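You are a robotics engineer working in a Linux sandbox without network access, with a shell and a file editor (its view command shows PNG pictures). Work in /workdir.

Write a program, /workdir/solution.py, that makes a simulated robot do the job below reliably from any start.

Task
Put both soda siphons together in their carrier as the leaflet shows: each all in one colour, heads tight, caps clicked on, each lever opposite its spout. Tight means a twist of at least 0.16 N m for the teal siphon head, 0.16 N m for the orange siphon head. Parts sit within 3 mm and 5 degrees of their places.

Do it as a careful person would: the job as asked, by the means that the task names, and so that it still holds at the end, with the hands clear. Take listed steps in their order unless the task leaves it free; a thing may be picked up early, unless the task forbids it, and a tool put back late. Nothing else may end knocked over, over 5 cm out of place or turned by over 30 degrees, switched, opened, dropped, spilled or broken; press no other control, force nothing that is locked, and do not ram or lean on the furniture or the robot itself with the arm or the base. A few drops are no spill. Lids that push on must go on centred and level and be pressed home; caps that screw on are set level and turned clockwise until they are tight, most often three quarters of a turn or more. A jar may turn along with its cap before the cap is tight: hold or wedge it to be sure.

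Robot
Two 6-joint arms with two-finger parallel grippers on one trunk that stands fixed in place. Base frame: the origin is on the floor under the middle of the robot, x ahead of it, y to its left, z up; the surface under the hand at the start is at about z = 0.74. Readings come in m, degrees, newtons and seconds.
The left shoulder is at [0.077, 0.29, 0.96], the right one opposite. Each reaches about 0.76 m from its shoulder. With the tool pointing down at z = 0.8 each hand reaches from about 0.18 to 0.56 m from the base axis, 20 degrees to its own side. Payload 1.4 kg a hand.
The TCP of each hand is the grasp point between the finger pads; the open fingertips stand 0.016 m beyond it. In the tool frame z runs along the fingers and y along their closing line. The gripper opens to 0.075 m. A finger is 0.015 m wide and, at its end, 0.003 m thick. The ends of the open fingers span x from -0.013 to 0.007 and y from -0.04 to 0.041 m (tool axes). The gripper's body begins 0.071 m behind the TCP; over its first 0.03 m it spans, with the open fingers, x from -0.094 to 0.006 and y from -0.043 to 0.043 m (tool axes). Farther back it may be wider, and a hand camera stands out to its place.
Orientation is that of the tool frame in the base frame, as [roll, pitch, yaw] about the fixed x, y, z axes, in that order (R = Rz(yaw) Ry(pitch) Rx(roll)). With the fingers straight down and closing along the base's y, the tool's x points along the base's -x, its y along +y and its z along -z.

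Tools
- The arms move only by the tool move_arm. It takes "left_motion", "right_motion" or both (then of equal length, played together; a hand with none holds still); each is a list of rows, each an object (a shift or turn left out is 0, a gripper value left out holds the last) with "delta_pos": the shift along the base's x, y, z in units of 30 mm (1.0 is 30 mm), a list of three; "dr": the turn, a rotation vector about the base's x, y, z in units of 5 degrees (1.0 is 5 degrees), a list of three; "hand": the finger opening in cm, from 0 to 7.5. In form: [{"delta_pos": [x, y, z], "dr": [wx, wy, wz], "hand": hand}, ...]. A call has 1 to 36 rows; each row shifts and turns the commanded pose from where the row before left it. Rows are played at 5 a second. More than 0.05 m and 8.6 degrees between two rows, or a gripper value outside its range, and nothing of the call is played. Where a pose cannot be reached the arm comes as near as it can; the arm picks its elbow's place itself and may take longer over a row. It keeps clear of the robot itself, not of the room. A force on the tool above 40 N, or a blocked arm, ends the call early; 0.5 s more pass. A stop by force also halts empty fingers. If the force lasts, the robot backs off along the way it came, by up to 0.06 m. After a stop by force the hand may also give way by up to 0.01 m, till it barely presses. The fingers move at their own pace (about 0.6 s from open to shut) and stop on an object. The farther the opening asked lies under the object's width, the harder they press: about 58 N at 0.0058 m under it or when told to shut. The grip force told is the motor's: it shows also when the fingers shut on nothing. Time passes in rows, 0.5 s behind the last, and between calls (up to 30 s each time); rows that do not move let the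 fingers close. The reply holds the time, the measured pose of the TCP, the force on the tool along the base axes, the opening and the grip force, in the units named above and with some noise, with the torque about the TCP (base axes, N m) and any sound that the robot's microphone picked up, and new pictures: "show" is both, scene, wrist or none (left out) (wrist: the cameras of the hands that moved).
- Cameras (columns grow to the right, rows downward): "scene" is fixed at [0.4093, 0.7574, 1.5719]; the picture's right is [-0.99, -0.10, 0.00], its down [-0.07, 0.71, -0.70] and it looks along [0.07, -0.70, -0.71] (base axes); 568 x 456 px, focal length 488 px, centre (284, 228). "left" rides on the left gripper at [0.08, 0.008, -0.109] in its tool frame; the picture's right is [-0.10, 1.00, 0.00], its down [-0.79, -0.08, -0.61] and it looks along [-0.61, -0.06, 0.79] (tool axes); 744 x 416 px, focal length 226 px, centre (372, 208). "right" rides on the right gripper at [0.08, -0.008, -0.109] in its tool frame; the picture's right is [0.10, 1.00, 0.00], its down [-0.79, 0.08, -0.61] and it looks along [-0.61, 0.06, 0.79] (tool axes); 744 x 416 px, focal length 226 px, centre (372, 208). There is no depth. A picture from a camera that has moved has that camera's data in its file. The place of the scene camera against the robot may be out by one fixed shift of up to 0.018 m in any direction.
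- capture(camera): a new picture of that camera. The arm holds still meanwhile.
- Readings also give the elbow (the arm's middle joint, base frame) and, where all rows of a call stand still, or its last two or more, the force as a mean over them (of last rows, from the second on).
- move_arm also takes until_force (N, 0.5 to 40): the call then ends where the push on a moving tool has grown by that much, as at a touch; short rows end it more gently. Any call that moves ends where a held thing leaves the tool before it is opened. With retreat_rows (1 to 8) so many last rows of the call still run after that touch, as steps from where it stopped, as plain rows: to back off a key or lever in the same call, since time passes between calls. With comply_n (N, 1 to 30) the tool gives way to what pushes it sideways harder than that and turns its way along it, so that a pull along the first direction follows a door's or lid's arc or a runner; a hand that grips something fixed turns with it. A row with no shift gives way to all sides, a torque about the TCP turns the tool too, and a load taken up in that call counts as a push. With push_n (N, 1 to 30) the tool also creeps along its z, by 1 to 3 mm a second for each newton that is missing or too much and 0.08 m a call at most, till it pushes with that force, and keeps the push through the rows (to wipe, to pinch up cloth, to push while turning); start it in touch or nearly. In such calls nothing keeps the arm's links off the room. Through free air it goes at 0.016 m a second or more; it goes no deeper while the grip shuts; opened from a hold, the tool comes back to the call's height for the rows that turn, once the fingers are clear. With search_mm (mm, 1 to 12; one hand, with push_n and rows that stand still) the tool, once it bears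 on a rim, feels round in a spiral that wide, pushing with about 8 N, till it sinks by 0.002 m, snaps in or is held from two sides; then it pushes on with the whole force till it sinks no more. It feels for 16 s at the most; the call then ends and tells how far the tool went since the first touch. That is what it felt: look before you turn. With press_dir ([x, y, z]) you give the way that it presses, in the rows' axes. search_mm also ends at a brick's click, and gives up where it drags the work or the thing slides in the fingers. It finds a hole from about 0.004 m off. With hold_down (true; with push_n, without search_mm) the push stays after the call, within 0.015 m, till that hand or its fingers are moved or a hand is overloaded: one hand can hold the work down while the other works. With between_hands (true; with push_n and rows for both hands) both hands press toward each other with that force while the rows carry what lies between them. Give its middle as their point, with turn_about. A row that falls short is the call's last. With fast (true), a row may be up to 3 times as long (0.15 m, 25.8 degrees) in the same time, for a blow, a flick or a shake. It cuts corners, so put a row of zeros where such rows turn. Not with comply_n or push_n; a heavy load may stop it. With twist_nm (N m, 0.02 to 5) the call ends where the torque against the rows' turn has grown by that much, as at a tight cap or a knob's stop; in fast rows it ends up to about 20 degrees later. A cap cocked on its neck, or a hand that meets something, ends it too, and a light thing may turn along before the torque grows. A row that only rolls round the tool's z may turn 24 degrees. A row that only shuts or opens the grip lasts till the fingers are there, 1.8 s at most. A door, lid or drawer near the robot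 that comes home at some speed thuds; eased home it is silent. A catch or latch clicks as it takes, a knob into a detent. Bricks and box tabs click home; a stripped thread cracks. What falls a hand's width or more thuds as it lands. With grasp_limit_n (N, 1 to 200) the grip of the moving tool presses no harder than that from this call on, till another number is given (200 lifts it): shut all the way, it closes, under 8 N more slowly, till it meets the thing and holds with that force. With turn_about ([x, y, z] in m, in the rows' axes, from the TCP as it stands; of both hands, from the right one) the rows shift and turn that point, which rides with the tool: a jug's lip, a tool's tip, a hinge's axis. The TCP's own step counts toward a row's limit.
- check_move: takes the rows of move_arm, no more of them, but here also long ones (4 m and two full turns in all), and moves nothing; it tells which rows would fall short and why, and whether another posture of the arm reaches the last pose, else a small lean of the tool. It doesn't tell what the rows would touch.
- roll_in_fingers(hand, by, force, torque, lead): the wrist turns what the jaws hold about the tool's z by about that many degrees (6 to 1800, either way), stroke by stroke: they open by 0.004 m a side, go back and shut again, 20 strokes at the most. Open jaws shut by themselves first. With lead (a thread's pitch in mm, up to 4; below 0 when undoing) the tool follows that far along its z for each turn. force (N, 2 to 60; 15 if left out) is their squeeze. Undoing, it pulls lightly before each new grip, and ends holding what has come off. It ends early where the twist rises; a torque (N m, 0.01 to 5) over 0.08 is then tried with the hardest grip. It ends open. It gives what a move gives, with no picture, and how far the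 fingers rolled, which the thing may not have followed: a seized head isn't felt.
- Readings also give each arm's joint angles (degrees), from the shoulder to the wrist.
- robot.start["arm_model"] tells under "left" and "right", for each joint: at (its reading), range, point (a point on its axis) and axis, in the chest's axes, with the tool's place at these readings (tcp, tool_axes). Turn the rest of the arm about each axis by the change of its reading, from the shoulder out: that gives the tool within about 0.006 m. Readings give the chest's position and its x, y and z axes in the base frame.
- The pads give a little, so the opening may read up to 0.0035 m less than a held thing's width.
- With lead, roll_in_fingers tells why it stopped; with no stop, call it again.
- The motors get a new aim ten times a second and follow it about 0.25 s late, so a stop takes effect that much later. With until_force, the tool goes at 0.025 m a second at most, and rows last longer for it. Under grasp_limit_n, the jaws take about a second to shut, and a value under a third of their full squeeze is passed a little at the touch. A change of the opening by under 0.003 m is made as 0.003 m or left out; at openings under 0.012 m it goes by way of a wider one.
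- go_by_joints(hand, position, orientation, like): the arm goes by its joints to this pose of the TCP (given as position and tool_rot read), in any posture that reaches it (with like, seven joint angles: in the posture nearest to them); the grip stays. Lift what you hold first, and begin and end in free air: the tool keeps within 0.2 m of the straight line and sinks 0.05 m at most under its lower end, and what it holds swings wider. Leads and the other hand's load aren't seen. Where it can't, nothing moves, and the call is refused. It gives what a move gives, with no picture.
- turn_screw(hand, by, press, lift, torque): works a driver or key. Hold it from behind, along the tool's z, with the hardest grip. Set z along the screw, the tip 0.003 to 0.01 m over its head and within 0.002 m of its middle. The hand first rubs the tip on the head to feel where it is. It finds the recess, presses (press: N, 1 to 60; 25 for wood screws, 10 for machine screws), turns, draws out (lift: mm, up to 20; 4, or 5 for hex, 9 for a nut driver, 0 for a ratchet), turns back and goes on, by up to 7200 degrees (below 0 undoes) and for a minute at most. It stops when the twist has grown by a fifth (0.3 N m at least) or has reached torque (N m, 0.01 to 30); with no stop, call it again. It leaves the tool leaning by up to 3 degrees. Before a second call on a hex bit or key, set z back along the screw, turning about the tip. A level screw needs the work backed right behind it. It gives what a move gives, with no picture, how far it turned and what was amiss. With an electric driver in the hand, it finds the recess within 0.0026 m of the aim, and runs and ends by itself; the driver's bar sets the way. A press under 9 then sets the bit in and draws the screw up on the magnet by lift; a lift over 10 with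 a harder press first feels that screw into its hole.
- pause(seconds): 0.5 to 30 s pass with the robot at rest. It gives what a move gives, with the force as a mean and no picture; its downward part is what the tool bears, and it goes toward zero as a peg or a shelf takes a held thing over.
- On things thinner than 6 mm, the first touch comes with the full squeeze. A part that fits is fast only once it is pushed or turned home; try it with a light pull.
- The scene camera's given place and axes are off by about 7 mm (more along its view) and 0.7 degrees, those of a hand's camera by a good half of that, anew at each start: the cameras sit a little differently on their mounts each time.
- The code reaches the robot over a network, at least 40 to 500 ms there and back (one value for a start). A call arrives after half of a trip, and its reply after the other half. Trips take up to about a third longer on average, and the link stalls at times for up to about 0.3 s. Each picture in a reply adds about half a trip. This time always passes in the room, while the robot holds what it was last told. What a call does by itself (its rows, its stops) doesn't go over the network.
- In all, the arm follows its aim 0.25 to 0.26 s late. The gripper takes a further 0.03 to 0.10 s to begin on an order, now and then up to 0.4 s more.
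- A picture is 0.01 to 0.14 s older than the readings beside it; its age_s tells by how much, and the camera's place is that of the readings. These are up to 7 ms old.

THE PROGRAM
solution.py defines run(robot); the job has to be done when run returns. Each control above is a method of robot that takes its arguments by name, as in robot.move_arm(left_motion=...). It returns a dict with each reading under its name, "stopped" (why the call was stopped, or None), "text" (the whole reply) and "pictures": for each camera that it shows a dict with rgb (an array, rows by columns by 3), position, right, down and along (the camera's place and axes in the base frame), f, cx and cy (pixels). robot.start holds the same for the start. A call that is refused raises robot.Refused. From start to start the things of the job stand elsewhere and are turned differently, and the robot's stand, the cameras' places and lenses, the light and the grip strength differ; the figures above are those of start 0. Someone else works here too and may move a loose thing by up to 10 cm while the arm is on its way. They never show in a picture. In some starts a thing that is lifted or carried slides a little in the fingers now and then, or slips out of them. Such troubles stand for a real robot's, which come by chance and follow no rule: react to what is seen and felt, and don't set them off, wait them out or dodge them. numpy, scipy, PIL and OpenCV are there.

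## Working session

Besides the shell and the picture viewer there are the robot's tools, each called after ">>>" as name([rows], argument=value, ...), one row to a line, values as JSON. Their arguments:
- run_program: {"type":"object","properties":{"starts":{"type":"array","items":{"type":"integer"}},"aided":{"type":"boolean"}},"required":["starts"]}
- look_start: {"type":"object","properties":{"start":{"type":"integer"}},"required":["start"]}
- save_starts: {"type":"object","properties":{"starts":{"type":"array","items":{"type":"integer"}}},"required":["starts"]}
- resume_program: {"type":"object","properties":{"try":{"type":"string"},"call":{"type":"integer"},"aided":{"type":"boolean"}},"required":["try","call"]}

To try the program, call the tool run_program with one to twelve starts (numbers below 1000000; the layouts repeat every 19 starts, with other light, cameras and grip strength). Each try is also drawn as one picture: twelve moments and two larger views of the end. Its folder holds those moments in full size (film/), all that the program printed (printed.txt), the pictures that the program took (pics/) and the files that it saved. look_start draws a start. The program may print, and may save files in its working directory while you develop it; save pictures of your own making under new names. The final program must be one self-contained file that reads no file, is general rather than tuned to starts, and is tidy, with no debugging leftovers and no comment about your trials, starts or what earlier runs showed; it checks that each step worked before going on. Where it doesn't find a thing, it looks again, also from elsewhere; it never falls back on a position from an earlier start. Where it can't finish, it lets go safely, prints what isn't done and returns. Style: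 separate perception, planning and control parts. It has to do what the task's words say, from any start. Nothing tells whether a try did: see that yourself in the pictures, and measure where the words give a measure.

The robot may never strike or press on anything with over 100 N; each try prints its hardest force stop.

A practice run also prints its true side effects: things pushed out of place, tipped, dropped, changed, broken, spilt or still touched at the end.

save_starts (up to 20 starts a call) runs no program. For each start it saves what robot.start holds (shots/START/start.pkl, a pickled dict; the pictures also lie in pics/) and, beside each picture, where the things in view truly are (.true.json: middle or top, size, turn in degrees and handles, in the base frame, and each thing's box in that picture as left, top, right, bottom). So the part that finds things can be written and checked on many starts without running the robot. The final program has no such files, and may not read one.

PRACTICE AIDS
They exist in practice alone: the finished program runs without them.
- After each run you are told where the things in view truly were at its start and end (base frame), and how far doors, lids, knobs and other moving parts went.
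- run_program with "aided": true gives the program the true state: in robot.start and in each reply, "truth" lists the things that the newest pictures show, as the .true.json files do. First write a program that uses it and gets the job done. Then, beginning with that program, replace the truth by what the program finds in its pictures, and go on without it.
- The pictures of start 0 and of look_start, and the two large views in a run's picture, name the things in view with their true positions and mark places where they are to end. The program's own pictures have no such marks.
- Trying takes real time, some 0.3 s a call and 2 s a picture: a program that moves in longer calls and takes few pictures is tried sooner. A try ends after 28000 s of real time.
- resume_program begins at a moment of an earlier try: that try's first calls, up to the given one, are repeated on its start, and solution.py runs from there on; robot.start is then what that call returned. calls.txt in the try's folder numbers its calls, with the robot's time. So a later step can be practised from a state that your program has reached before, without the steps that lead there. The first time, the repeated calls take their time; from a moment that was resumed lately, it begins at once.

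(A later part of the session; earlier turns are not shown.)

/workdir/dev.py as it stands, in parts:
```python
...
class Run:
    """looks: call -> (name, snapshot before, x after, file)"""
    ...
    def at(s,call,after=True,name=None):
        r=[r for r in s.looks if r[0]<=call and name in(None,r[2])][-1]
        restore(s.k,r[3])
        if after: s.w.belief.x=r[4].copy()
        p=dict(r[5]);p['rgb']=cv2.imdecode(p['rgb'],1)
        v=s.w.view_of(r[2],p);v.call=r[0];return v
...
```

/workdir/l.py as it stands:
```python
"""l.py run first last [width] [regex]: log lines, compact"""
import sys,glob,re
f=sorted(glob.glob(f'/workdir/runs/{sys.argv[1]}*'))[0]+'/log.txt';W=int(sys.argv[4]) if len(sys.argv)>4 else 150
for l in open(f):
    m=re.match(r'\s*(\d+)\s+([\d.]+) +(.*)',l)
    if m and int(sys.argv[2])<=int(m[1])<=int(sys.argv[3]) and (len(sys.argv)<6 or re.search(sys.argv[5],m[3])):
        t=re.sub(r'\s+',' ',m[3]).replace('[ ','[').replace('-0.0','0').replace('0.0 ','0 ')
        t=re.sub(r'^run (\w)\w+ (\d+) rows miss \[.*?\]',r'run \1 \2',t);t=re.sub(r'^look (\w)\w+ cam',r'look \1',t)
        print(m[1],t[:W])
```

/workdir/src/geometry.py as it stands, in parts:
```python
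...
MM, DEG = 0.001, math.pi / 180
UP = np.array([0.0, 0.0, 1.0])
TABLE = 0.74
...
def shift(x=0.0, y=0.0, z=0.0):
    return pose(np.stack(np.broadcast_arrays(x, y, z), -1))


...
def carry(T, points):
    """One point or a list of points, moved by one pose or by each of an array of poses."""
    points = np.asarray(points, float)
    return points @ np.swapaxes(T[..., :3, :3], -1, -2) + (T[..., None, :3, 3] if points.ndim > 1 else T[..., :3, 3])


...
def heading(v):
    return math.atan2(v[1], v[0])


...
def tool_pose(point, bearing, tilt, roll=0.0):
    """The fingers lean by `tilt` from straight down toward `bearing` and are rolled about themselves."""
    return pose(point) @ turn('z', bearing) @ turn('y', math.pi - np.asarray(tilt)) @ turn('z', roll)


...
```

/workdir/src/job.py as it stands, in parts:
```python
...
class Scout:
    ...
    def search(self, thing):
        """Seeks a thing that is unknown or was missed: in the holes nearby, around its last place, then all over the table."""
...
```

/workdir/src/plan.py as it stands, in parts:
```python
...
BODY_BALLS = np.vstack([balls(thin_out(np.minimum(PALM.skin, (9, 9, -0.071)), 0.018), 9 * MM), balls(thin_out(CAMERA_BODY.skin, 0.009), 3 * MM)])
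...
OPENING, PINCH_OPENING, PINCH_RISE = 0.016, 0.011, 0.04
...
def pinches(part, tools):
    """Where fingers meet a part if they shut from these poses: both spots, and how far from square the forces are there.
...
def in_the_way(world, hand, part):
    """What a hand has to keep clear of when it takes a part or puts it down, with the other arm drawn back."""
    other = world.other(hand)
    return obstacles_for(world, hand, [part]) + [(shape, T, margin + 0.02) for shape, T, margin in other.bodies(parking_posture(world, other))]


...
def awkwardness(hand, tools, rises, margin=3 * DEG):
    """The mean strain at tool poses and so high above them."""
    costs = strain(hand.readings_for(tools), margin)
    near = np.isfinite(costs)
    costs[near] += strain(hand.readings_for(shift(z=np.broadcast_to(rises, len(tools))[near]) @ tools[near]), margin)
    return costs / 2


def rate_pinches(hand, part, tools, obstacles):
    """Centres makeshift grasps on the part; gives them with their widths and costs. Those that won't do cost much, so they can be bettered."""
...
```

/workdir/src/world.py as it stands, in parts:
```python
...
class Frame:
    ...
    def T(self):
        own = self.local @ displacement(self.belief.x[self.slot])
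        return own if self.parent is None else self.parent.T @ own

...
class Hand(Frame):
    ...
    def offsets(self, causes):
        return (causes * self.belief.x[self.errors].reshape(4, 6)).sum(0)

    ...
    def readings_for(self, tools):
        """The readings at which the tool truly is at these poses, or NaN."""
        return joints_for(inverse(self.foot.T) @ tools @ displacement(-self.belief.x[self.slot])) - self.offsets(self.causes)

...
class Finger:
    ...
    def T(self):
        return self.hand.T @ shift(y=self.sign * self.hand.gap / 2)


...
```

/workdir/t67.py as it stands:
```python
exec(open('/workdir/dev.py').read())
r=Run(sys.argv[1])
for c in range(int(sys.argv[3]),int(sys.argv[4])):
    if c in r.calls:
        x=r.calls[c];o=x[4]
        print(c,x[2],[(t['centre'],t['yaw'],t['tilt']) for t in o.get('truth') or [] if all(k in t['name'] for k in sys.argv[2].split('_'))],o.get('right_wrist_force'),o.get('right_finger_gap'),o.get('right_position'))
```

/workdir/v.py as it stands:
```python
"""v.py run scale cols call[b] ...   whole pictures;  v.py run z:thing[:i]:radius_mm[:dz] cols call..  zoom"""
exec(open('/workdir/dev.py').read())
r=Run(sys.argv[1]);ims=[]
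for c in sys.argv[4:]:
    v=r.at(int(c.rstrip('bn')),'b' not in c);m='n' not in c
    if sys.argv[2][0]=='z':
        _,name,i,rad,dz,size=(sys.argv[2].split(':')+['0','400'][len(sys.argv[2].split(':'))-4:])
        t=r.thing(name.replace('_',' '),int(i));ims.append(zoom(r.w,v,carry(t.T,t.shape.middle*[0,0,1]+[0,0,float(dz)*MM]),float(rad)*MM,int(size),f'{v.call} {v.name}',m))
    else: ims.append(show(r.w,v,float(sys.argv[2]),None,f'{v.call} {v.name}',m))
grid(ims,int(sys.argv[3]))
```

```bash
cd /workdir && python3 l.py 033_start109 876 1000 190; python3 t67.py 033_start109 "orange cap" 880 1000 | awk 'NR%1==0' | uniq -f1 | head -40
```

```text
876 look l 0.1mm 0.01deg wcarrier:60/99 tbottle:103/97 obottle:139/99 bstand:201/99 thead:152/97 ohead:136/99 tcap:126/97 ocap:46/99 bpin:42/96
876 shows True
876 confirmed True [0.2 0.4 0.1 0 -0.1 0.2] [([0.613, 068, 0.957], 0, -91.0, 0.943)]
876 RESPUN teal cap -0.8 now -91.2 False [('bottle', -167.0, 0.752), ('head', -91.0, 0.897), ('cap', -91.0, 0.943)]
876 STEP fit orange cap
877 look s 0.1mm 0.00deg wcarrier:112/99 bstand:128/99 ohead:33/97
877 watch right
878 run r 19 [-2.9 -0.7 -1.6 0.2 0.6 0]
878 watching True from [-301.17 63.43 256.28]
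879 look r 0.7mm 0.10deg wcarrier:128/99 obottle:105/99 ocap:76/99^1.3
879 RESPUN orange cap 0.5 now -34.4 False [('bottle', -107.0, 0.752), ('head', -91.0, 0.897), ('cap', -36.0, 0.74)]
879 watch right
879 watching True from [-301.12 62.81 256.77]
880 look r 0.1mm 0.01deg wcarrier:128/99 obottle:105/99 ocap:74/99
880 RESPUN orange cap 0 now -34.3 False [('bottle', -107.0, 0.752), ('head', -91.0, 0.897), ('cap', -36.0, 0.74)]
880 watch right
881 run r 7 [0.2 -1.4 -3.8 0.1 0.2 -0.1]
881 watching True from [-298.88 61.99 252.73]
882 look r 1.0mm 0.08deg wcarrier:428/95 tbottle:85/97 obottle:165/99 thead:110/97 ohead:208/99 tcap:139/97 ocap:102/99 bpin:69/98
882 RESPUN orange cap -0.2 now -34.5 True [('bottle', -107.0, 0.752), ('head', -91.0, 0.897), ('cap', -36.0, 0.74)]
882 take_anyhow orange cap
882 take orange cap right lean 58 at [0.76 -0.52 0.74] q [-18. 83. 35. 3. 5. 25.]
885 run r 13 [-1.0 -0.6 -3.1 0 0.4 -0.1]
886 look r 0.1mm 0.05deg ocap:174/99
886 trim 0 calls [1.2 0.5 4.9 -0.2 -0.6 -1.2] -> [1.2 0.5 4.9 -0.2 -0.6 -1.2] True
887 run r 3 [-3.9 0.3 -11.3 0.3 1.2 -0.1]
888 look r 0.6mm 0.02deg ocap:136/99
897 trim 9 calls [4.4 0.2 -0.3 -0.4 -1.2 0.2] -> [0.5 -0.1 -0.2 -0.9 -0.5 -0.2] True
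898 look r 0.6mm 0.02deg ocap:136/99^1.1
902 trim 4 calls [0.3 -1.1 -0.8 -0.9 -0.5 0.3] -> [-0.3 0.6 0.7 0.1 -0.9 0.4] True
903 TEXT ['stopped in row 1 (right hand): the held thing left the tool; the commanded pose is now the measured one']
905 SETBACK stopped in row 1 (right hand): the held thing left the tool; the commanded pose is now the measured one
905 STEP fit orange cap
905 recover 
907 fingers (np.float64(0.045377390700128334),) 45.9
908 run r 5 [0.4 -0.9 2.4 -0.1 -0.3 -0.1]
909 look s 0.1mm 0.00deg wcarrier:112/99 bstand:129/99 ohead:44/97
909 watch right
910 run r 14 [-1.0 0.7 -5.2 0.2 0.7 0.2]
910 watching True from [-279.61 124.49 253.32]
911 look r 0.6mm 0.09deg ocap:72/99^13.6
911 RESPUN orange cap -15.9 now -28.7 False [('bottle', -107.0, 0.752), ('head', -91.0, 0.897), ('cap', -30.0, 0.74)]
911 watch right
912 run r 14 [2.7 -1.7 -0.5 0 -0.3 -0.2]
912 watching True from [-297.1 61.82 255.53]
913 look r 1.0mm 0.13deg wcarrier:405/96 tbottle:99/99 obottle:149/98 thead:110/97 ohead:219/98 tcap:146/97 ocap:102/99^2.0 bpin:78/97
913 RESPUN orange cap -0.4 now -29.0 False [('bottle', -107.0, 0.752), ('head', -91.0, 0.897), ('cap', -30.0, 0.74)]
913 watch right
914 run r 8 [-0.1 2.1 -1.1 0.2 0 0.2]
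914 watching True from [-219.45 160.15 136.53]
915 look r 0.2mm 0.02deg ocap:144/99
915 RESPUN orange cap -0.3 now -29.1 False [('bottle', -107.0, 0.752), ('head', -91.0, 0.897), ('cap', -30.0, 0.74)]
915 take_anyhow orange cap
915 take orange cap right lean 66 at [0.78 -0.53 0.74] q [-16. 83. 44. -14. 6. 49.]
918 run r 15 [0 1.0 0.8 0 -0.2 0.1]
919 look r 0.4mm 0.03deg ocap:183/99^1.2
919 trim 0 calls [0.1 -0.5 0 -0.1 0.1 -0.4] -> [0.1 -0.5 0 -0.1 0.1 -0.4] True
920 run r 4 [-3.7 0.4 -8.7 0.2 0.8 0.0]
921 look r 0.3mm 0.03deg ocap:145/99
927 trim 6 calls [3.9 -0.1 -3.3 -0.2 -0.8 -0.2] -> [0.4 -0.2 0.3 1.1 1.3 -0.8] True
928 look r 0.1mm 0.01deg ocap:138/99
928 trim 0 calls [0.4 0.3 0.2 1.1 1.3 -0.9] -> [0.4 0.3 0.2 1.1 1.3 -0.9] True
929 fingers (0, 7) 0.3
930 fingers (0, 20) 0.3
930 SETBACK the fingers missed the orange cap
930 STEP fit orange cap
930 recover 
932 fingers (np.float64(0.03268123099207887),) 32.3
933 run r 5 [0 -0.5 -1.6 0 0.2 0]
934 look s 0.0mm 0.00deg wcarrier:112/99 bstand:129/99 ohead:44/97
934 watch right
935 run r 17 [0.1 0.2 -0.9 0.1 0.2 0.0]
935 watching True from [-298.24 62.63 256.5 ]
936 look r 0.9mm 0.17deg wcarrier:396/96 tbottle:106/99 obottle:136/99 thead:109/98 ohead:222/98 tcap:146/96 ocap:99/99^11.4 bpin:76/99
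936 RESPUN orange cap -0.3 now -29.6 False [('bottle', -107.0, 0.752), ('head', -91.0, 0.897), ('cap', -31.0, 0.74)]
936 watch right
937 run r 14 [-0.2 0.2 0.3 0.2 0 -0.1]
937 watching True from [-247.58 111.28 138.24]
938 look r 0.2mm 0.02deg ocap:102/99
938 RESPUN orange cap -0.3 now -29.7 False [('bottle', -107.0, 0.752), ('head', -91.0, 0.897), ('cap', -31.0, 0.74)]
938 watch right
939 run r 4 [-1.4 -0.9 -3.9 0.2 0.2 -0.2]
939 watching True from [-266.05 55.87 134.72]
940 look r 0.9mm 0.13deg ocap:103/99^1.9
940 RESPUN orange cap 0.2 now -29.3 False [('bottle', -107.0, 0.752), ('head', -91.0, 0.897), ('cap', -31.0, 0.74)]
940 take_anyhow orange cap
940 take orange cap right lean 66 at [0.78 -0.53 0.74] q [-20. 87. 36. -9. -12. -60.]
943 run r 10 [-1.2 -1.1 -2.2 0.2 0.3 0]
944 look r 0.4mm 0.06deg ocap:177/99
944 trim 0 calls [0.2 1.1 2.8 -0.1 -0.4 -0.4] -> [0.2 1.1 2.8 -0.1 -0.4 -0.4] True
945 run r 4 [-3.0 -1.4 -4.1 0.4 0.6 -0.4]
946 look r 0.3mm 0.06deg ocap:133/99
953 trim 7 calls [3.8 1.2 -7.9 -0.4 -0.6 0.3] -> [0.3 -0.5 -0.8 0.3 1.6 -1.0] True
954 look r 0.6mm 0.08deg ocap:160/99^2.8
960 trim 6 calls [2.9 -4.9 -0.8 0.2 1.7 3.3] -> [-0.1 -2.2 -4.2 2.1 3.8 2.8] False
961 run r 4 [-0.5 0.4 1.3 0 -0.4 0.0]
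962 look s 0.2mm 0.01deg wcarrier:112/98 bstand:129/99 ohead:44/97 ocap:28/97
962 watch right
963 run r 11 [-0.1 1.7 -3.8 0.2 0.3 0.0]
963 watching True from [-270.45 1.53 135.32]
964 look r 0.7mm 0.08deg ocap:113/99^1.4
964 RESPUN orange cap -0.3 now -27.5 False [('bottle', -107.0, 0.752), ('head', -91.0, 0.897), ('cap', -30.0, 0.74)]
964 watch right
965 run r 6 [1.3 3.5 -3.0 0.2 0 0.2]
965 watching True from [-246.46 113.01 135.04]
966 look r 1.0mm 0.16deg ocap:94/99^2.2
966 RESPUN orange cap -0.3 now -28.0 False [('bottle', -107.0, 0.752), ('head', -91.0, 0.897), ('cap', -30.0, 0.74)]
966 watch right
966 watching True from [-245.95 114.24 135.13]
967 look r 0.1mm 0.01deg ocap:96/99
967 RESPUN orange cap -0.3 now -28.4 False [('bottle', -107.0, 0.752), ('head', -91.0, 0.897), ('cap', -30.0, 0.74)]
967 take_anyhow orange cap
967 take orange cap right lean 66 at [0.79 -0.54 0.74] q [-18. 88. 33. -9. 8. 51.]
970 run r 13 [-1.9 1.1 -6.4 0.2 0.7 0.2]
971 look r 0.4mm 0.02deg ocap:177/99^1.8
971 trim 0 calls [1.7 1.9 6.7 -0.2 -0.8 -1.7] -> [1.7 1.9 6.7 -0.2 -0.8 -1.7] True
972 run r 3 [-2.7 0.9 -8.7 0.2 0.8 0.1]
973 look r 0.2mm 0.03deg ocap:139/99
985 trim 12 calls [3.1 -0.7 -3.2 -0.3 -0.8 -0.2] -> [-0.8 -0.2 1.4 -0.3 -0.3 0.5] False
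986 look r 0.9mm 0.04deg ocap:138/99^2.2
992 trim 6 calls [1.1 -0.7 2.2 -0.4 -0.3 0] -> [1.1 0.1 -0.7 0.4 0.5 -0.4] False
993 fingers (0, 7) 0.0
994 fingers (0, 20) 0.0
994 SETBACK the fingers missed the orange cap
994 STEP fit orange cap
994 recover 
996 fingers (np.float64(0.03265063240078982),) 33.0
997 run r 5 [-0.3 -0.2 -0.7 0 0.1 -0.1]
998 look s 0.0mm 0.00deg wcarrier:112/99 bstand:129/99 ohead:44/97
998 watch right
999 run r 13 [-0.5 -1.5 -2.4 -0.1 0.3 -0.1]
999 watching True from [-247.53 108.59 136.7 ]
1000 look r 0.2mm 0.01deg ocap:98/99^12.6
1000 RESPUN orange cap 0 now -30.3 False [('bottle', -107.0, 0.752), ('head', -91.0, 0.897), ('cap', -33.0, 0.74)]
1000 watch right
880 capture [] None None None
881 move_arm [] [-5.0, 1.1, -2.7] 0.0485 [0.6034, -0.3775, 0.9676]
882 capture [] None None None
883 pause [] [-4.4, 1.0, -3.0] 0.0485 [0.6035, -0.3774, 0.9683]
884 go_by_joints [] [-1.4, -0.4, -0.4] 0.0485 [0.6036, -0.3776, 0.9682]
885 move_arm [] [0.4, -0.5, 0.0] 0.0455 [0.7382, -0.5194, 0.8086]
886 capture [] None None None
887 move_arm [] [-0.5, -0.6, -0.9] 0.0455 [0.7356, -0.5187, 0.7742]
888 capture [] None None None
889 move_arm [] [-10.9, 3.3, 1.0] 0.0455 [0.7388, -0.5184, 0.7774]
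890 move_arm [] [9.5, -3.2, -0.7] 0.0455 [0.738, -0.5184, 0.7694]
891 move_arm [] [-13.4, 3.7, 2.3] 0.0455 [0.7431, -0.5189, 0.7816]
892 move_arm [] [9.8, -3.2, -2.4] 0.0455 [0.7389, -0.518, 0.7694]
893 move_arm [] [1.2, -1.1, 0.5] 0.0455 [0.7431, -0.5197, 0.7797]
894 move_arm [] [-7.3, 2.7, 0.2] 0.0455 [0.7399, -0.5187, 0.7761]
895 move_arm [] [-8.6, 3.5, 2.1] 0.0455 [0.7385, -0.5189, 0.7729]
896 move_arm [] [3.6, -0.5, -0.9] 0.0455 [0.7416, -0.5202, 0.7771]
897 move_arm [] [-10.0, 2.0, 0.9] 0.0455 [0.7393, -0.5187, 0.774]
898 capture [] None None None
899 move_arm [] [5.6, -2.0, -0.9] 0.0455 [0.7397, -0.5188, 0.7745]
900 move_arm [] [-8.6, 2.5, 2.9] 0.0455 [0.7418, -0.5195, 0.7803]
901 move_arm [] [-9.2, 2.5, 0.9] 0.0455 [0.7397, -0.5193, 0.7745]
902 move_arm [] [-10.9, 3.0, 0.8] 0.0455 [0.7399, -0.5202, 0.7725]
903 move_arm [] [0.7, -0.7, -0.3] 0.0106 [0.7432, -0.5224, 0.7796]
904 pause [] [3.5, -1.4, -0.1] 0.0 [0.7423, -0.5218, 0.7767]
905 go_by_joints [] [0.8, -0.6, 1.2] 0.0 [0.7421, -0.5221, 0.7765]
906 pause [] [-0.3, 0.3, 0.1] 0.0 [0.7421, -0.5221, 0.7765]
907 move_arm [] [-5.5, 0.8, 1.3] 0.0459 [0.7421, -0.5218, 0.7764]
908 move_arm [] [-1.3, -0.7, 0.3] 0.0459 [0.7424, -0.5226, 0.8158]
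909 capture [] None None None
910 move_arm [] [-3.5, -0.7, -1.7] 0.0459 [0.5863, -0.4717, 0.9673]
911 capture [] None None None
912 move_arm [] [6.6, -1.4, 2.8] 0.0459 [0.619, -0.3862, 0.9712]
913 capture [] None None None
914 move_arm [] [1.1, -0.6, 0.0] 0.0459 [0.7146, -0.343, 0.8854]
915 capture [] None None None
916 pause [] [1.5, 0.0, -0.3] 0.0459 [0.7146, -0.3429, 0.8855]
917 go_by_joints [] [0.0, 0.6, 0.0] 0.0459 [0.7146, -0.3428, 0.8854]
918 move_arm [] [1.6, -0.3, -0.6] 0.0327 [0.753, -0.5184, 0.8144]
919 capture [] None None None
```

```bash
cd /workdir && python3 v.py 033_start109 z:orange_cap:0:70:0:480 3 886 888 898 918n 921 928 2>&1 | tail -2; cat t81.py
```

```text
exec(open('/workdir/t16.py').read().split('if __na'+'me__')[0])
for k,kind,i in ((3,'head',1),(8,'head',1),(13,'head',1),(14,'cap',1),(16,'cap',1),(18,'pin',0)):
    if sys.argv[1:] and str(k) not in sys.argv[1:]: continue
    w=load(k);part=getattr(w,kind+'s')[i];t0=time.time()
    leg=any_take(w,part)
    if leg:
        a,b,sk=pinches(part,leg.tool[None]);q=leg.hand.readings_for(leg.tool)
        ob=in_the_way(w,leg.hand,part)
        print(k,part.name,f'{time.time()-t0:.0f}s',leg.makeshift,leg.hand.side,f'w {leg.width/MM:.1f} tilt {angle_between(leg.tool[:3,2],-UP)/DEG:.0f} slant {leg.tool[2,1]:.2f}',np.round(q/DEG),'skews',np.round(sk[:,0]/DEG),'ends',np.round(carry(inverse(part.T),a[0])/MM),np.round(carry(inverse(part.T),b[0])/MM),
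          f'awk {awkwardness(leg.hand,leg.tool[None],PINCH_RISE)[0]:.1f} room {clearance(leg.hand,q[None],leg.gap,ob)[0]/MM:.1f} crowd {leg.crowding(part,ob):.1f} cost {rate_pinches(leg.hand,part,leg.tool[None],ob)[2][0]:.1f}',flush=True)
    else: print(k,'NONE')
```

View /workdir/v/a.png

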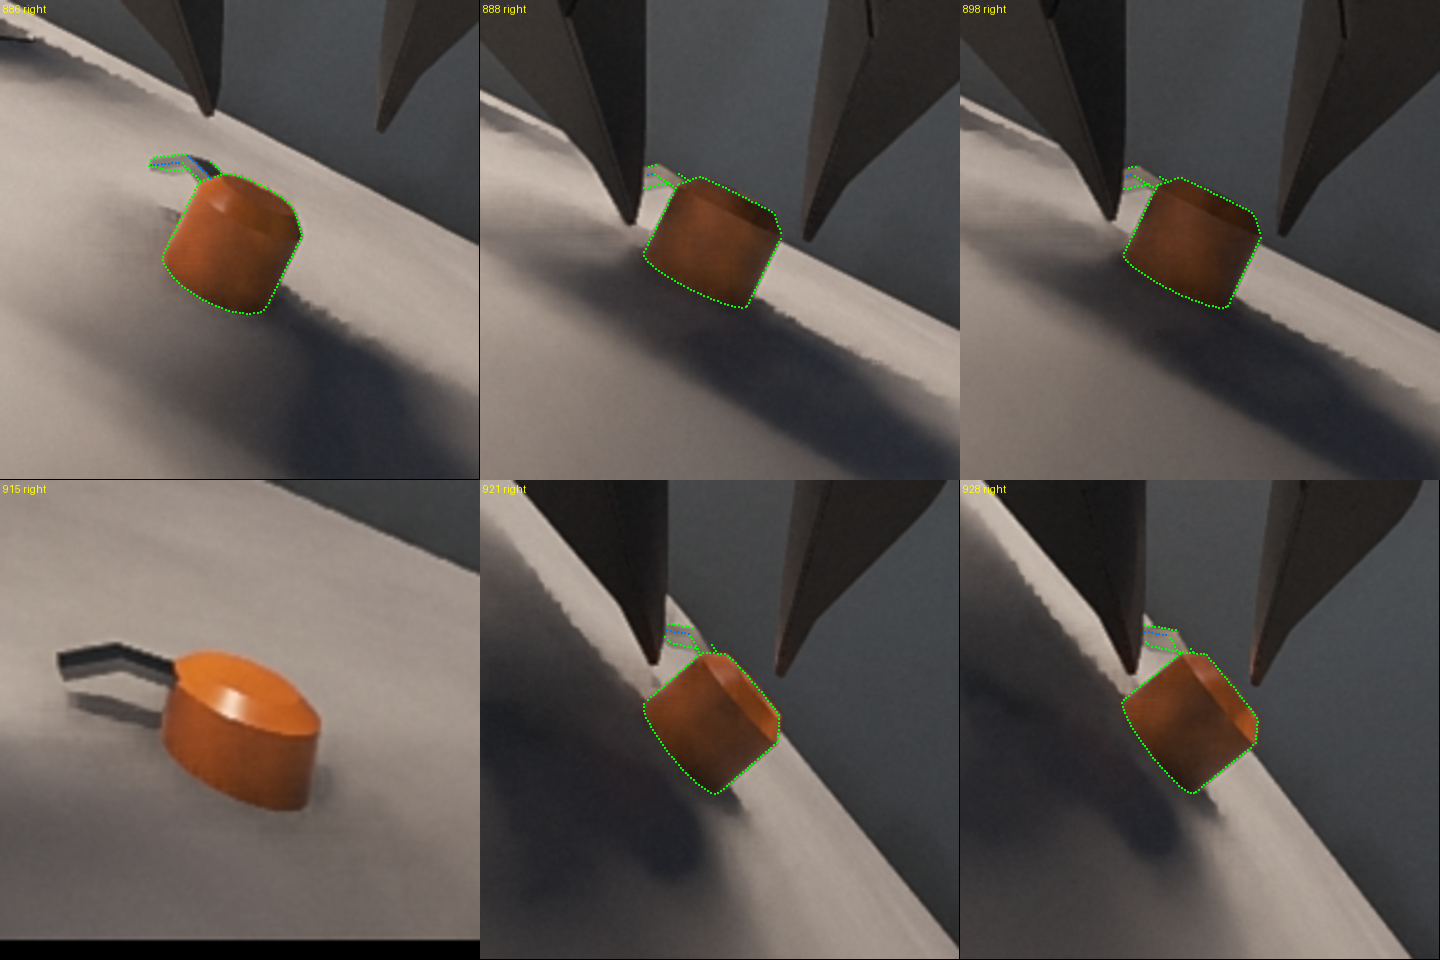

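```bash
cd /workdir && cat src/geometry.py | sed -n 95,185p; ls runs | grep -E "start(14|33|52|71|109|16|35|54)$"; cat t80.py
```

```text
    """A pose at a whose z axis points to b."""
    z = unit(np.subtract(b, a))
    x = unit(np.cross([0, 1, 0] if abs(z[1]) < 0.9 else [1, 0, 0], z))
    return pose(a, np.column_stack([x, np.cross(z, x), z]))


def between(A, B, fractions):
    """Poses on the straight way from A to B."""
    t = np.asarray(fractions, float)[:, None]
    R = Rotation.from_rotvec(t * rotation_vector(B @ inverse(A))).as_matrix() @ A[:3, :3]
    return pose(A[:3, 3] * (1 - t) + B[:3, 3] * t, R)


def mismatch(A, B):
    """The shift and the turn that take the pose A to B."""
    return np.concatenate([B[..., :3, 3] - A[..., :3, 3], rotation_vector(B @ inverse(A))], -1)


def heading(v):
    return math.atan2(v[1], v[0])


def angle_between(a, b):
    return math.acos(np.clip(unit(a) @ unit(b), -1, 1))


# ======================================================================================
# Models: kinematics of one arm, in the frame of its foot
# ======================================================================================

FEET = {'left': (0.06, 0.3, 0.96), 'right': (0.06, -0.3, 0.96)}
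SHOULDER, UPPER_ARM, FOREARM, WRIST = 0.02, 0.264, (0.245, 0.06), 0.074
WRIST_TO_TOOL = turn('y', math.pi) @ shift(0.044, 0, 0.1663)
JOINT_LOW = np.array([-140, -88, 28, -88, -88, -118]) * DEG
JOINT_HIGH = np.array([140, 118, 175, 88, 88, 118]) * DEG


def tool_pose(point, bearing, tilt, roll=0.0):
    """The fingers lean by `tilt` from straight down toward `bearing` and are rolled about themselves."""
    return pose(point) @ turn('z', bearing) @ turn('y', math.pi - np.asarray(tilt)) @ turn('z', roll)


def joint_frames(q):
    """The frames of the six joints and, last, of the tool."""
    q = np.moveaxis(q, -1, 0)
    steps = [turn('z', q[0]), shift(x=SHOULDER) @ turn('y', q[1]), shift(z=UPPER_ARM) @ turn('y', q[2] - math.pi / 2),
             shift(FOREARM[0], 0, FOREARM[1]) @ turn('y', q[3] - math.pi / 2), shift(z=-WRIST) @ turn('x', q[4]),
             turn('z', q[5]), WRIST_TO_TOOL]
    return np.stack(list(itertools.accumulate(steps, np.matmul)), -3)


def forward(q):
    return joint_frames(q)[..., 6, :, :]


def joint_axes(frames):
    return frames[range(6), :3, [2, 1, 1, 1, 0, 2]]


def joint_twists(frames, point):
    """How a point on the tool shifts and turns for each joint's turn, as columns."""
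    axes = joint_axes(frames)
    return np.hstack([np.cross(axes, point - frames[:6, :3, 3]), axes]).T


def joints_for(T):
    """The joint angles that put the tool at T, or NaN where it is out of reach."""
    W = T @ inverse(WRIST_TO_TOOL)
    x, y, z = np.moveaxis(W[..., :3, 3], -1, 0)
    yaw = np.arctan2(y, x)
    c, s = np.cos(yaw)[..., None], np.sin(yaw)[..., None]
    ahead, aside = c * W[..., 0, :3] + s * W[..., 1, :3], c * W[..., 1, :3] - s * W[..., 0, :3]
    pitch = np.arctan2(ahead[..., 2], W[..., 2, 2])
    r, h = np.hypot(x, y) - SHOULDER + WRIST * np.sin(pitch), z + WRIST * np.cos(pitch)
    fore = math.hypot(*FOREARM)
    cosine = (r * r + h * h - UPPER_ARM ** 2 - fore ** 2) / (2 * UPPER_ARM * fore)
    bend = np.arccos(np.where(abs(cosine) <= 1, cosine, np.nan))
    shoulder = np.arctan2(r, h) - np.arctan2(fore * np.sin(bend), UPPER_ARM + fore * cosine)
    elbow = bend + math.pi / 2 - math.atan2(*FOREARM)
    return np.stack([yaw, shoulder, elbow, wrap(pitch + math.pi - shoulder - elbow),
                     -np.arcsin(aside[..., 2].clip(-1, 1)), np.arctan2(aside[..., 0], aside[..., 1])], -1)


def weight_torques(q):
    """About what the arm's own weight puts on each joint, in N m."""
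    frames = joint_frames(q)
    at = frames[:, :3, 3]
    middles = np.array([at[0], (at[1] + at[2]) / 2, (at[2] + at[3]) / 2, (at[3] + at[4]) / 2, at[4],
                        carry(frames[6], (-0.039, 0, -0.086))])
    weights = np.outer([0, 1.3, 1.0, 0.45, 0.35, 0.6], -9.81 * UP)
    return np.array([axis @ np.cross(middles[j:] - at[j], weights[j:]).sum(0) for j, axis in enumerate(joint_axes(frames))])
027_start33
027_start35
029_start52
029_start54
031_start52
031_start54
032_start71
033_start109
exec(open('/workdir/dev.py').read())
import re
for d in sorted(glob.glob('runs/031_start*'))+sorted(glob.glob('runs/029_start*')) if len(sys.argv)<2 else ['runs/'+a for a in sys.argv[1:]]:
    L=open(d+'/log.txt').read().split('\n');r=None;part=None
    for i,l in enumerate(L):
        m=re.search(r' take (\w+ \w+) (left|right) lean (\d+) at \[(.*?)\] q \[(.*?)\]',l)
        if m: part=m;continue
        m=re.search(r'^ *(\d+) .*fingers \(0, ([\d.]+)\) ([\d.]+)',l)
        if m and part:
            q=np.array(part[5].split(),float);lean=int(part[3])
            if '029' not in d or (lean*2+1)//15*7.5-lean>0.6 or abs((lean+3.75)%7.5-3.75)>0.6:
                r=r or Run(d[5:]);c=int(m[1]);r.at(c);h=r.w.hands[part[2]];h.take(h.joints_in(r.calls[max(k for k in r.calls if k<c and r.calls[k][2]!="capture")][4]))
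                p=min((t for t in r.w.things if t.name==part[1]),key=lambda t:norm(t.T[:3,3]-h.T[:3,3]))
                a,b,sk=pinches(p,h.T[None]);out=np.round(sk[:,0]/DEG)
                print(d[5:],c,part[1],part[2],'lean',lean,'gap',m[3],'then',re.findall(r'fingers \(0, 20\) ([\d.]+)',L[i+1]),out,'ends',carry(inverse(p.T),a[0])/MM,carry(inverse(p.T),b[0])/MM,'slant %.2f'%h.T[2,1])
            part=None
```

```bash
cd /workdir && cat > t87.py <<'E'
exec(open('/workdir/dev.py').read())
import re
for run in sys.argv[1:]:
    r=Run(run);L=open(f'runs/{r.name}/log.txt').read()
    m=re.search(r'^ *(\d+) .* take orange cap (.*)',L,re.M)
    if not m: print(run,'no take');continue
    c=int(m[1]);r.at(c+8);w=r.w;part=w.caps[1];hand=w.hands['right'];r.at(c+5)
    print(r.name,c,m[2],'offsets',hand.offsets(hand.causes)/DEG, 'foot',hand.foot.T[:3,3]*1000, 'cap',part.T[:3,3]*1000)
    b0=heading(part.T[:3,3]-hand.foot.T[:3,3]);out=np.array([math.cos(b0),math.sin(b0),0])
    for roll in (0,15,30):
      for h in (0.014,0.019):
        for q2 in (30,33,37):
            best=None
            for tilt in np.arange(44,75,1.):
                ds=np.arange(-0.03,0.02,0.0005)
                G=tool_pose(part.T[:3,3]+np.outer(ds,out)+h*UP,b0,tilt*DEG,roll*DEG)@shift(0.0044,0,-0.016)
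                q=hand.readings_for(G);ok=np.nan_to_num(q[:,2])>q2*DEG
                if not ok.any(): continue
                k=np.nonzero(ok)[0][-1];cam=(carry(G[k],BODY_BALLS[:,:3])[:,2]-BODY_BALLS[:,3]).min()-TABLE
                if cam>0.004 and (best is None or ds[k]>best[0]): best=(ds[k],tilt,cam)
            print(f'  roll {roll} h {h*1000:.0f} q2 {q2}: tip beyond axis {best[0]*1000:.1f} tilt {best[1]} cam {best[2]*1000:.1f}' if best else None)
E
python3 t87.py 033_start109 032_start71 031_start52 031_start54 2>&1 | grep -v "roll 15"
```

```text
033_start109 882 right lean 58 at [ 0.76 -0.52  0.74] q [-18.  83.  35.   3.   5.  25.] offsets [ 0.29  0.8  -0.26  1.69 -0.36  4.13] foot [  69.11 -295.63  959.96] cap [ 760.49 -515.08  740.  ]
  roll 0 h 14 q2 30: tip beyond axis -14.0 tilt 53.0 cam 6.4
  roll 0 h 14 q2 33: tip beyond axis -16.0 tilt 53.0 cam 6.4
  roll 0 h 14 q2 37: tip beyond axis -19.5 tilt 53.0 cam 6.4
  roll 0 h 19 q2 30: tip beyond axis -7.5 tilt 55.0 cam 5.1
  roll 0 h 19 q2 33: tip beyond axis -10.0 tilt 55.0 cam 5.1
  roll 0 h 19 q2 37: tip beyond axis -13.0 tilt 55.0 cam 5.1
  roll 30 h 14 q2 30: tip beyond axis -5.5 tilt 55.0 cam 5.7
  roll 30 h 14 q2 33: tip beyond axis -7.5 tilt 55.0 cam 5.7
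  roll 30 h 14 q2 37: tip beyond axis -11.0 tilt 55.0 cam 5.7
  roll 30 h 19 q2 30: tip beyond axis 0.5 tilt 57.0 cam 5.2
  roll 30 h 19 q2 33: tip beyond axis -1.5 tilt 57.0 cam 5.2
  roll 30 h 19 q2 37: tip beyond axis -5.0 tilt 57.0 cam 5.2
032_start71 31 right lean 58 at [ 0.75 -0.53  0.74] q [-18.  83.  36.   1.   8.  31.] offsets [ 0.01  0.35 -0.06  1.69 -0.33  4.24] foot [  64.24 -302.14  959.33] cap [ 754.53 -528.31  740.  ]
  roll 0 h 14 q2 30: tip beyond axis -15.5 tilt 53.0 cam 6.4
  roll 0 h 14 q2 33: tip beyond axis -17.5 tilt 53.0 cam 6.4
  roll 0 h 14 q2 37: tip beyond axis -20.5 tilt 53.0 cam 6.4
  roll 0 h 19 q2 30: tip beyond axis -9.0 tilt 55.0 cam 5.1
  roll 0 h 19 q2 33: tip beyond axis -11.0 tilt 55.0 cam 5.1
  roll 0 h 19 q2 37: tip beyond axis -14.5 tilt 55.0 cam 5.1
  roll 30 h 14 q2 30: tip beyond axis -6.5 tilt 55.0 cam 5.7
  roll 30 h 14 q2 33: tip beyond axis -8.5 tilt 55.0 cam 5.7
  roll 30 h 14 q2 37: tip beyond axis -12.0 tilt 55.0 cam 5.7
  roll 30 h 19 q2 30: tip beyond axis -0.5 tilt 57.0 cam 5.2
  roll 30 h 19 q2 33: tip beyond axis -3.0 tilt 57.0 cam 5.2
  roll 30 h 19 q2 37: tip beyond axis -6.0 tilt 57.0 cam 5.2
031_start52 31 right lean 59 at [ 0.75 -0.53  0.74] q [-18.  83.  36.   1.   9.  32.] offsets [-0.04  0.61 -0.14  1.63 -0.33  4.24] foot [  63.82 -297.25  959.41] cap [ 752.66 -525.83  740.  ]
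  roll 0 h 14 q2 30: tip beyond axis -14.5 tilt 53.0 cam 6.4
  roll 0 h 14 q2 33: tip beyond axis -16.5 tilt 53.0 cam 6.4
  roll 0 h 14 q2 37: tip beyond axis -20.0 tilt 53.0 cam 6.4
  roll 0 h 19 q2 30: tip beyond axis -8.0 tilt 55.0 cam 5.1
  roll 0 h 19 q2 33: tip beyond axis -10.0 tilt 55.0 cam 5.1
  roll 0 h 19 q2 37: tip beyond axis -13.5 tilt 55.0 cam 5.1
  roll 30 h 14 q2 30: tip beyond axis -6.0 tilt 55.0 cam 5.7
  roll 30 h 14 q2 33: tip beyond axis -8.0 tilt 55.0 cam 5.7
  roll 30 h 14 q2 37: tip beyond axis -11.0 tilt 55.0 cam 5.7
  roll 30 h 19 q2 30: tip beyond axis 0.0 tilt 57.0 cam 5.2
  roll 30 h 19 q2 33: tip beyond axis -2.0 tilt 57.0 cam 5.2
  roll 30 h 19 q2 37: tip beyond axis -5.5 tilt 57.0 cam 5.2
031_start54 29 right lean 37 at [ 0.65 -0.18  0.74] q [ 15.  67.  53.  29. -20. -39.] offsets [ 0.24  1.46 -1.15  1.63 -1.87 -2.04] foot [  59.38 -297.25  958.67] cap [ 645.65 -179.69  740.  ]
  roll 0 h 14 q2 30: tip beyond axis 19.5 tilt 44.0 cam 30.4
  roll 0 h 14 q2 33: tip beyond axis 19.5 tilt 44.0 cam 30.4
  roll 0 h 14 q2 37: tip beyond axis 19.5 tilt 44.0 cam 30.4
  roll 0 h 19 q2 30: tip beyond axis 19.5 tilt 44.0 cam 35.4
  roll 0 h 19 q2 33: tip beyond axis 19.5 tilt 44.0 cam 35.4
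  roll 0 h 19 q2 37: tip beyond axis 19.5 tilt 44.0 cam 35.4
  roll 30 h 14 q2 30: tip beyond axis 19.5 tilt 44.0 cam 33.9
  roll 30 h 14 q2 33: tip beyond axis 19.5 tilt 44.0 cam 33.9
  roll 30 h 14 q2 37: tip beyond axis 19.5 tilt 44.0 cam 33.9
  roll 30 h 19 q2 30: tip beyond axis 19.5 tilt 44.0 cam 38.9
  roll 30 h 19 q2 33: tip beyond axis 19.5 tilt 44.0 cam 38.9
  roll 30 h 19 q2 37: tip beyond axis 19.5 tilt 44.0 cam 38.9
```

```bash
cd /workdir && cat > t88.py <<'E'
exec(open('/workdir/dev.py').read())
import re
for run in sys.argv[1:]:
    r=Run(run);L=open(f'runs/{r.name}/log.txt').read()
    m=re.search(r'^ *(\d+) .* take orange cap (.*)',L,re.M)
    c=int(m[1]);r.at(c+5);w=r.w;part=w.caps[1];hand=w.hands['right'];ob=in_the_way(w,hand,part)
    b0=heading(part.T[:3,3]-hand.foot.T[:3,3]);out=np.array([math.cos(b0),math.sin(b0),0])
    for roll in (0,10,20,30):
      for h in (0.022,0.024,0.026,0.028):
        for q2 in (31.5,34):
            best=None
            for tilt in np.arange(44,75,1.):
                ds=np.arange(-0.03,0.02,0.0005)
                G=tool_pose(part.T[:3,3]+np.outer(ds,out)+h*UP,b0,tilt*DEG,roll*DEG)@shift(0.0044,0,-0.016)
                q=hand.readings_for(G);ok=np.nan_to_num(q[:,2])>q2*DEG
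                if not ok.any(): continue
                k=np.nonzero(ok)[0][-1];cam=(carry(G[k],BODY_BALLS[:,:3])[:,2]-BODY_BALLS[:,3]).min()-TABLE
                if cam>0.003 and (best is None or ds[k]>best[0]): best=(ds[k],tilt,cam,G[k])
            T,wd,cost=rate_pinches(hand,part,best[3][None],ob);a,b,sk=pinches(part,T)
            print(f'  roll {roll} h {h*1000:.0f} q2 {q2}: beyond {best[0]*1000:.1f} tilt {best[1]} cam {best[2]*1000:.1f} cost {cost[0]:.1f} awk {awkwardness(hand,T,PINCH_RISE)[0]:.1f}',np.round(sk[:,0]/DEG),np.round((a[0,2]-TABLE)/MM),np.round((b[0,2]-TABLE)/MM))
E
python3 t88.py 033_start109; python3 -c "
exec(open('/workdir/dev.py').read())
r=Run('033_start109');print(r.R[0][2]['arm_model']['right'])" | cut -c1-1500
```

```text
  roll 0 h 22 q2 31.5: beyond -5.5 tilt 56.0 cam 5.0 cost 21.1 awk 4.1 [41. 36. 26. 45. 44.] 22.0 22.0
  roll 0 h 22 q2 34: beyond -7.5 tilt 56.0 cam 5.0 cost 25.8 awk 1.7 [47. 38. 31. 50. 51.] 22.0 22.0
  roll 0 h 24 q2 31.5: beyond -2.5 tilt 57.0 cam 3.8 cost 19.7 awk 4.1 [39. 29. 28. 41. 46.] 22.0 21.0
  roll 0 h 24 q2 34: beyond -4.5 tilt 57.0 cam 3.8 cost 22.1 awk 1.7 [41. 39. 26. 47. 50.] 22.0 22.0
  roll 0 h 26 q2 31.5: beyond -2.5 tilt 57.0 cam 5.8 cost 25.4 awk 4.0 [37. 36. 39. 43. 53.] 21.0 22.0
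  roll 0 h 26 q2 34: beyond -4.5 tilt 57.0 cam 5.8 cost 23.1 awk 1.7 [45. 26. 32. 46. 54.] 22.0 22.0
  roll 0 h 28 q2 31.5: beyond 0.5 tilt 58.0 cam 4.6 cost 22.6 awk 4.1 [40. 26. 24. 46. 52.] 22.0 22.0
  roll 0 h 28 q2 34: beyond -1.5 tilt 58.0 cam 4.6 cost 28.7 awk 1.7 [41. 37. 40. 47. 60.] 22.0 22.0
  roll 10 h 22 q2 31.5: beyond -5.5 tilt 56.0 cam 4.2 cost 20.8 awk 3.7 [39. 29. 39. 41. 45.] 23.0 20.0
  roll 10 h 22 q2 34: beyond -7.0 tilt 56.0 cam 4.2 cost 25.4 awk 1.9 [41. 36. 36. 50. 52.] 22.0 19.0
  roll 10 h 24 q2 31.5: beyond -2.5 tilt 57.0 cam 3.0 cost 17.7 awk 3.6 [37. 19. 32. 40. 43.] 22.0 18.0
  roll 10 h 24 q2 34: beyond -4.0 tilt 57.0 cam 3.0 cost 22.2 awk 1.8 [38. 31. 39. 43. 52.] 23.0 19.0
  roll 10 h 26 q2 31.5: beyond -2.5 tilt 57.0 cam 5.0 cost 23.2 awk 3.5 [38. 32. 37. 43. 52.] 23.0 20.0
  roll 10 h 26 q2 34: beyond -4.0 tilt 57.0 cam 5.0 cost 24.6 awk 1.8 [30. 39. 38. 52. 52.] 22.0 21.0
  roll 10 h 28 q2 31.5: beyond 0.5 tilt 58.0 cam 3.9 cost 29.5 awk 3.5 [39. 23. 33. 45. 66.] 22.0 20.0
  roll 10 h 28 q2 34: beyond -1.0 tilt 58.0 cam 3.9 cost 22.1 awk 1.8 [43. 31. 30. 46. 51.] 23.0 20.0
  roll 20 h 22 q2 31.5: beyond -1.5 tilt 57.0 cam 3.2 cost 49.3 awk 3.6 [23. 71. 73. 31. 40.] 22.0 13.0
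  roll 20 h 22 q2 34: beyond -3.5 tilt 57.0 cam 3.2 cost 13.6 awk 1.6 [31. 27. 28. 39. 40.] 22.0 13.0
  roll 20 h 24 q2 31.5: beyond -1.5 tilt 57.0 cam 5.2 cost 16.2 awk 3.5 [28. 33. 23. 40. 42.] 23.0 12.0
  roll 20 h 24 q2 34: beyond -3.5 tilt 57.0 cam 5.2 cost 19.3 awk 1.5 [38. 28. 35. 41. 51.] 24.0 16.0
  roll 20 h 26 q2 31.5: beyond 1.5 tilt 58.0 cam 4.1 cost 60.5 awk 3.3 [32. 75. 74. 33. 57.] 23.0 15.0
  roll 20 h 26 q2 34: beyond -0.5 tilt 58.0 cam 4.1 cost 16.9 awk 1.4 [35. 34. 28. 40. 45.] 23.0 16.0
  roll 20 h 28 q2 31.5: beyond 1.5 tilt 58.0 cam 6.1 cost 41.4 awk 3.0 [30. 74. 37. 52. 47.] 25.0 14.0
  roll 20 h 28 q2 34: beyond -0.5 tilt 58.0 cam 6.1 cost 20.0 awk 1.3 [40. 31. 37. 45. 46.] 25.0 18.0
  roll 30 h 22 q2 31.5: beyond 2.5 tilt 58.0 cam 5.1 cost 109.9 awk 3.4 [70. 99. 69. 70. 33.] 24.0 7.0
  roll 30 h 22 q2 34: beyond 0.5 tilt 58.0 cam 5.1 cost 55.8 awk 1.4 [69. 68. 68. 28. 30.] 23.0 7.0
  roll 30 h 24 q2 31.5: beyond 5.0 tilt 59.0 cam 4.0 cost 54.2 awk 2.2 [68. 69. 66. 28. 29.] 23.0 7.0
  roll 30 h 24 q2 34: beyond 3.0 tilt 59.0 cam 4.0 cost 39.8 awk 0.9 [36. 69. 66. 30. 27.] 24.0 7.0
  roll 30 h 26 q2 31.5: beyond 5.0 tilt 59.0 cam 6.0 cost 26.1 awk 1.8 [27. 69. 30. 28. 31.] 25.0 9.0
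  roll 30 h 26 q2 34: beyond 3.5 tilt 59.0 cam 6.0 cost 50.0 awk 1.0 [29. 70. 68. 30. 60.] 25.0 10.0
  roll 30 h 28 q2 31.5: beyond 8.0 tilt 60.0 cam 5.0 cost 38.6 awk 1.9 [23. 68. 26. 28. 67.] 25.0 12.0
  roll 30 h 28 q2 34: beyond 6.0 tilt 60.0 cam 5.0 cost 33.7 awk 0.9 [23. 65. 26. 28. 65.] 25.0 12.0
{'at': [9.14, 4.36, 0.0, 93.18, 82.51, 90.07, 8.78], 'range': [[-148.0, 173.0], [-88.0, 118.0], [0.0, 0.0], [2.0, 175.0], [-88.0, 88.0], [2.0, 178.0], [-118.0, 118.0]], 'point': [[0.06, -0.3, -0.0409], [0.0797, -0.2968, 0.0], [0.0797, -0.2968, 0.0], [0.0996, -0.2936, 0.2632], [0.3471, -0.2538, 0.2906], [0.3861, -0.2475, 0.2165], [0.347, -0.2539, 0.1813]], 'axis': [[0.0, 0.0, 1.0], [-0.1589, 0.9873, 0.0], [0.0, 0.0, 0.0], [-0.1589, 0.9873, 0.0], [-0.1589, 0.9873, 0.0], [-0.9873, -0.1589, 0.0009], [-0.0007, -0.0013, -1.0]], 'slides': [False, False, False, False, False, False, False], 'tcp': [0.3029, -0.2543, 0.0503], 'tool_axes': [[-1.0, -0.0063, 0.0007], [-0.0063, 1.0, -0.0013], [-0.0007, -0.0013, -1.0]]}
```

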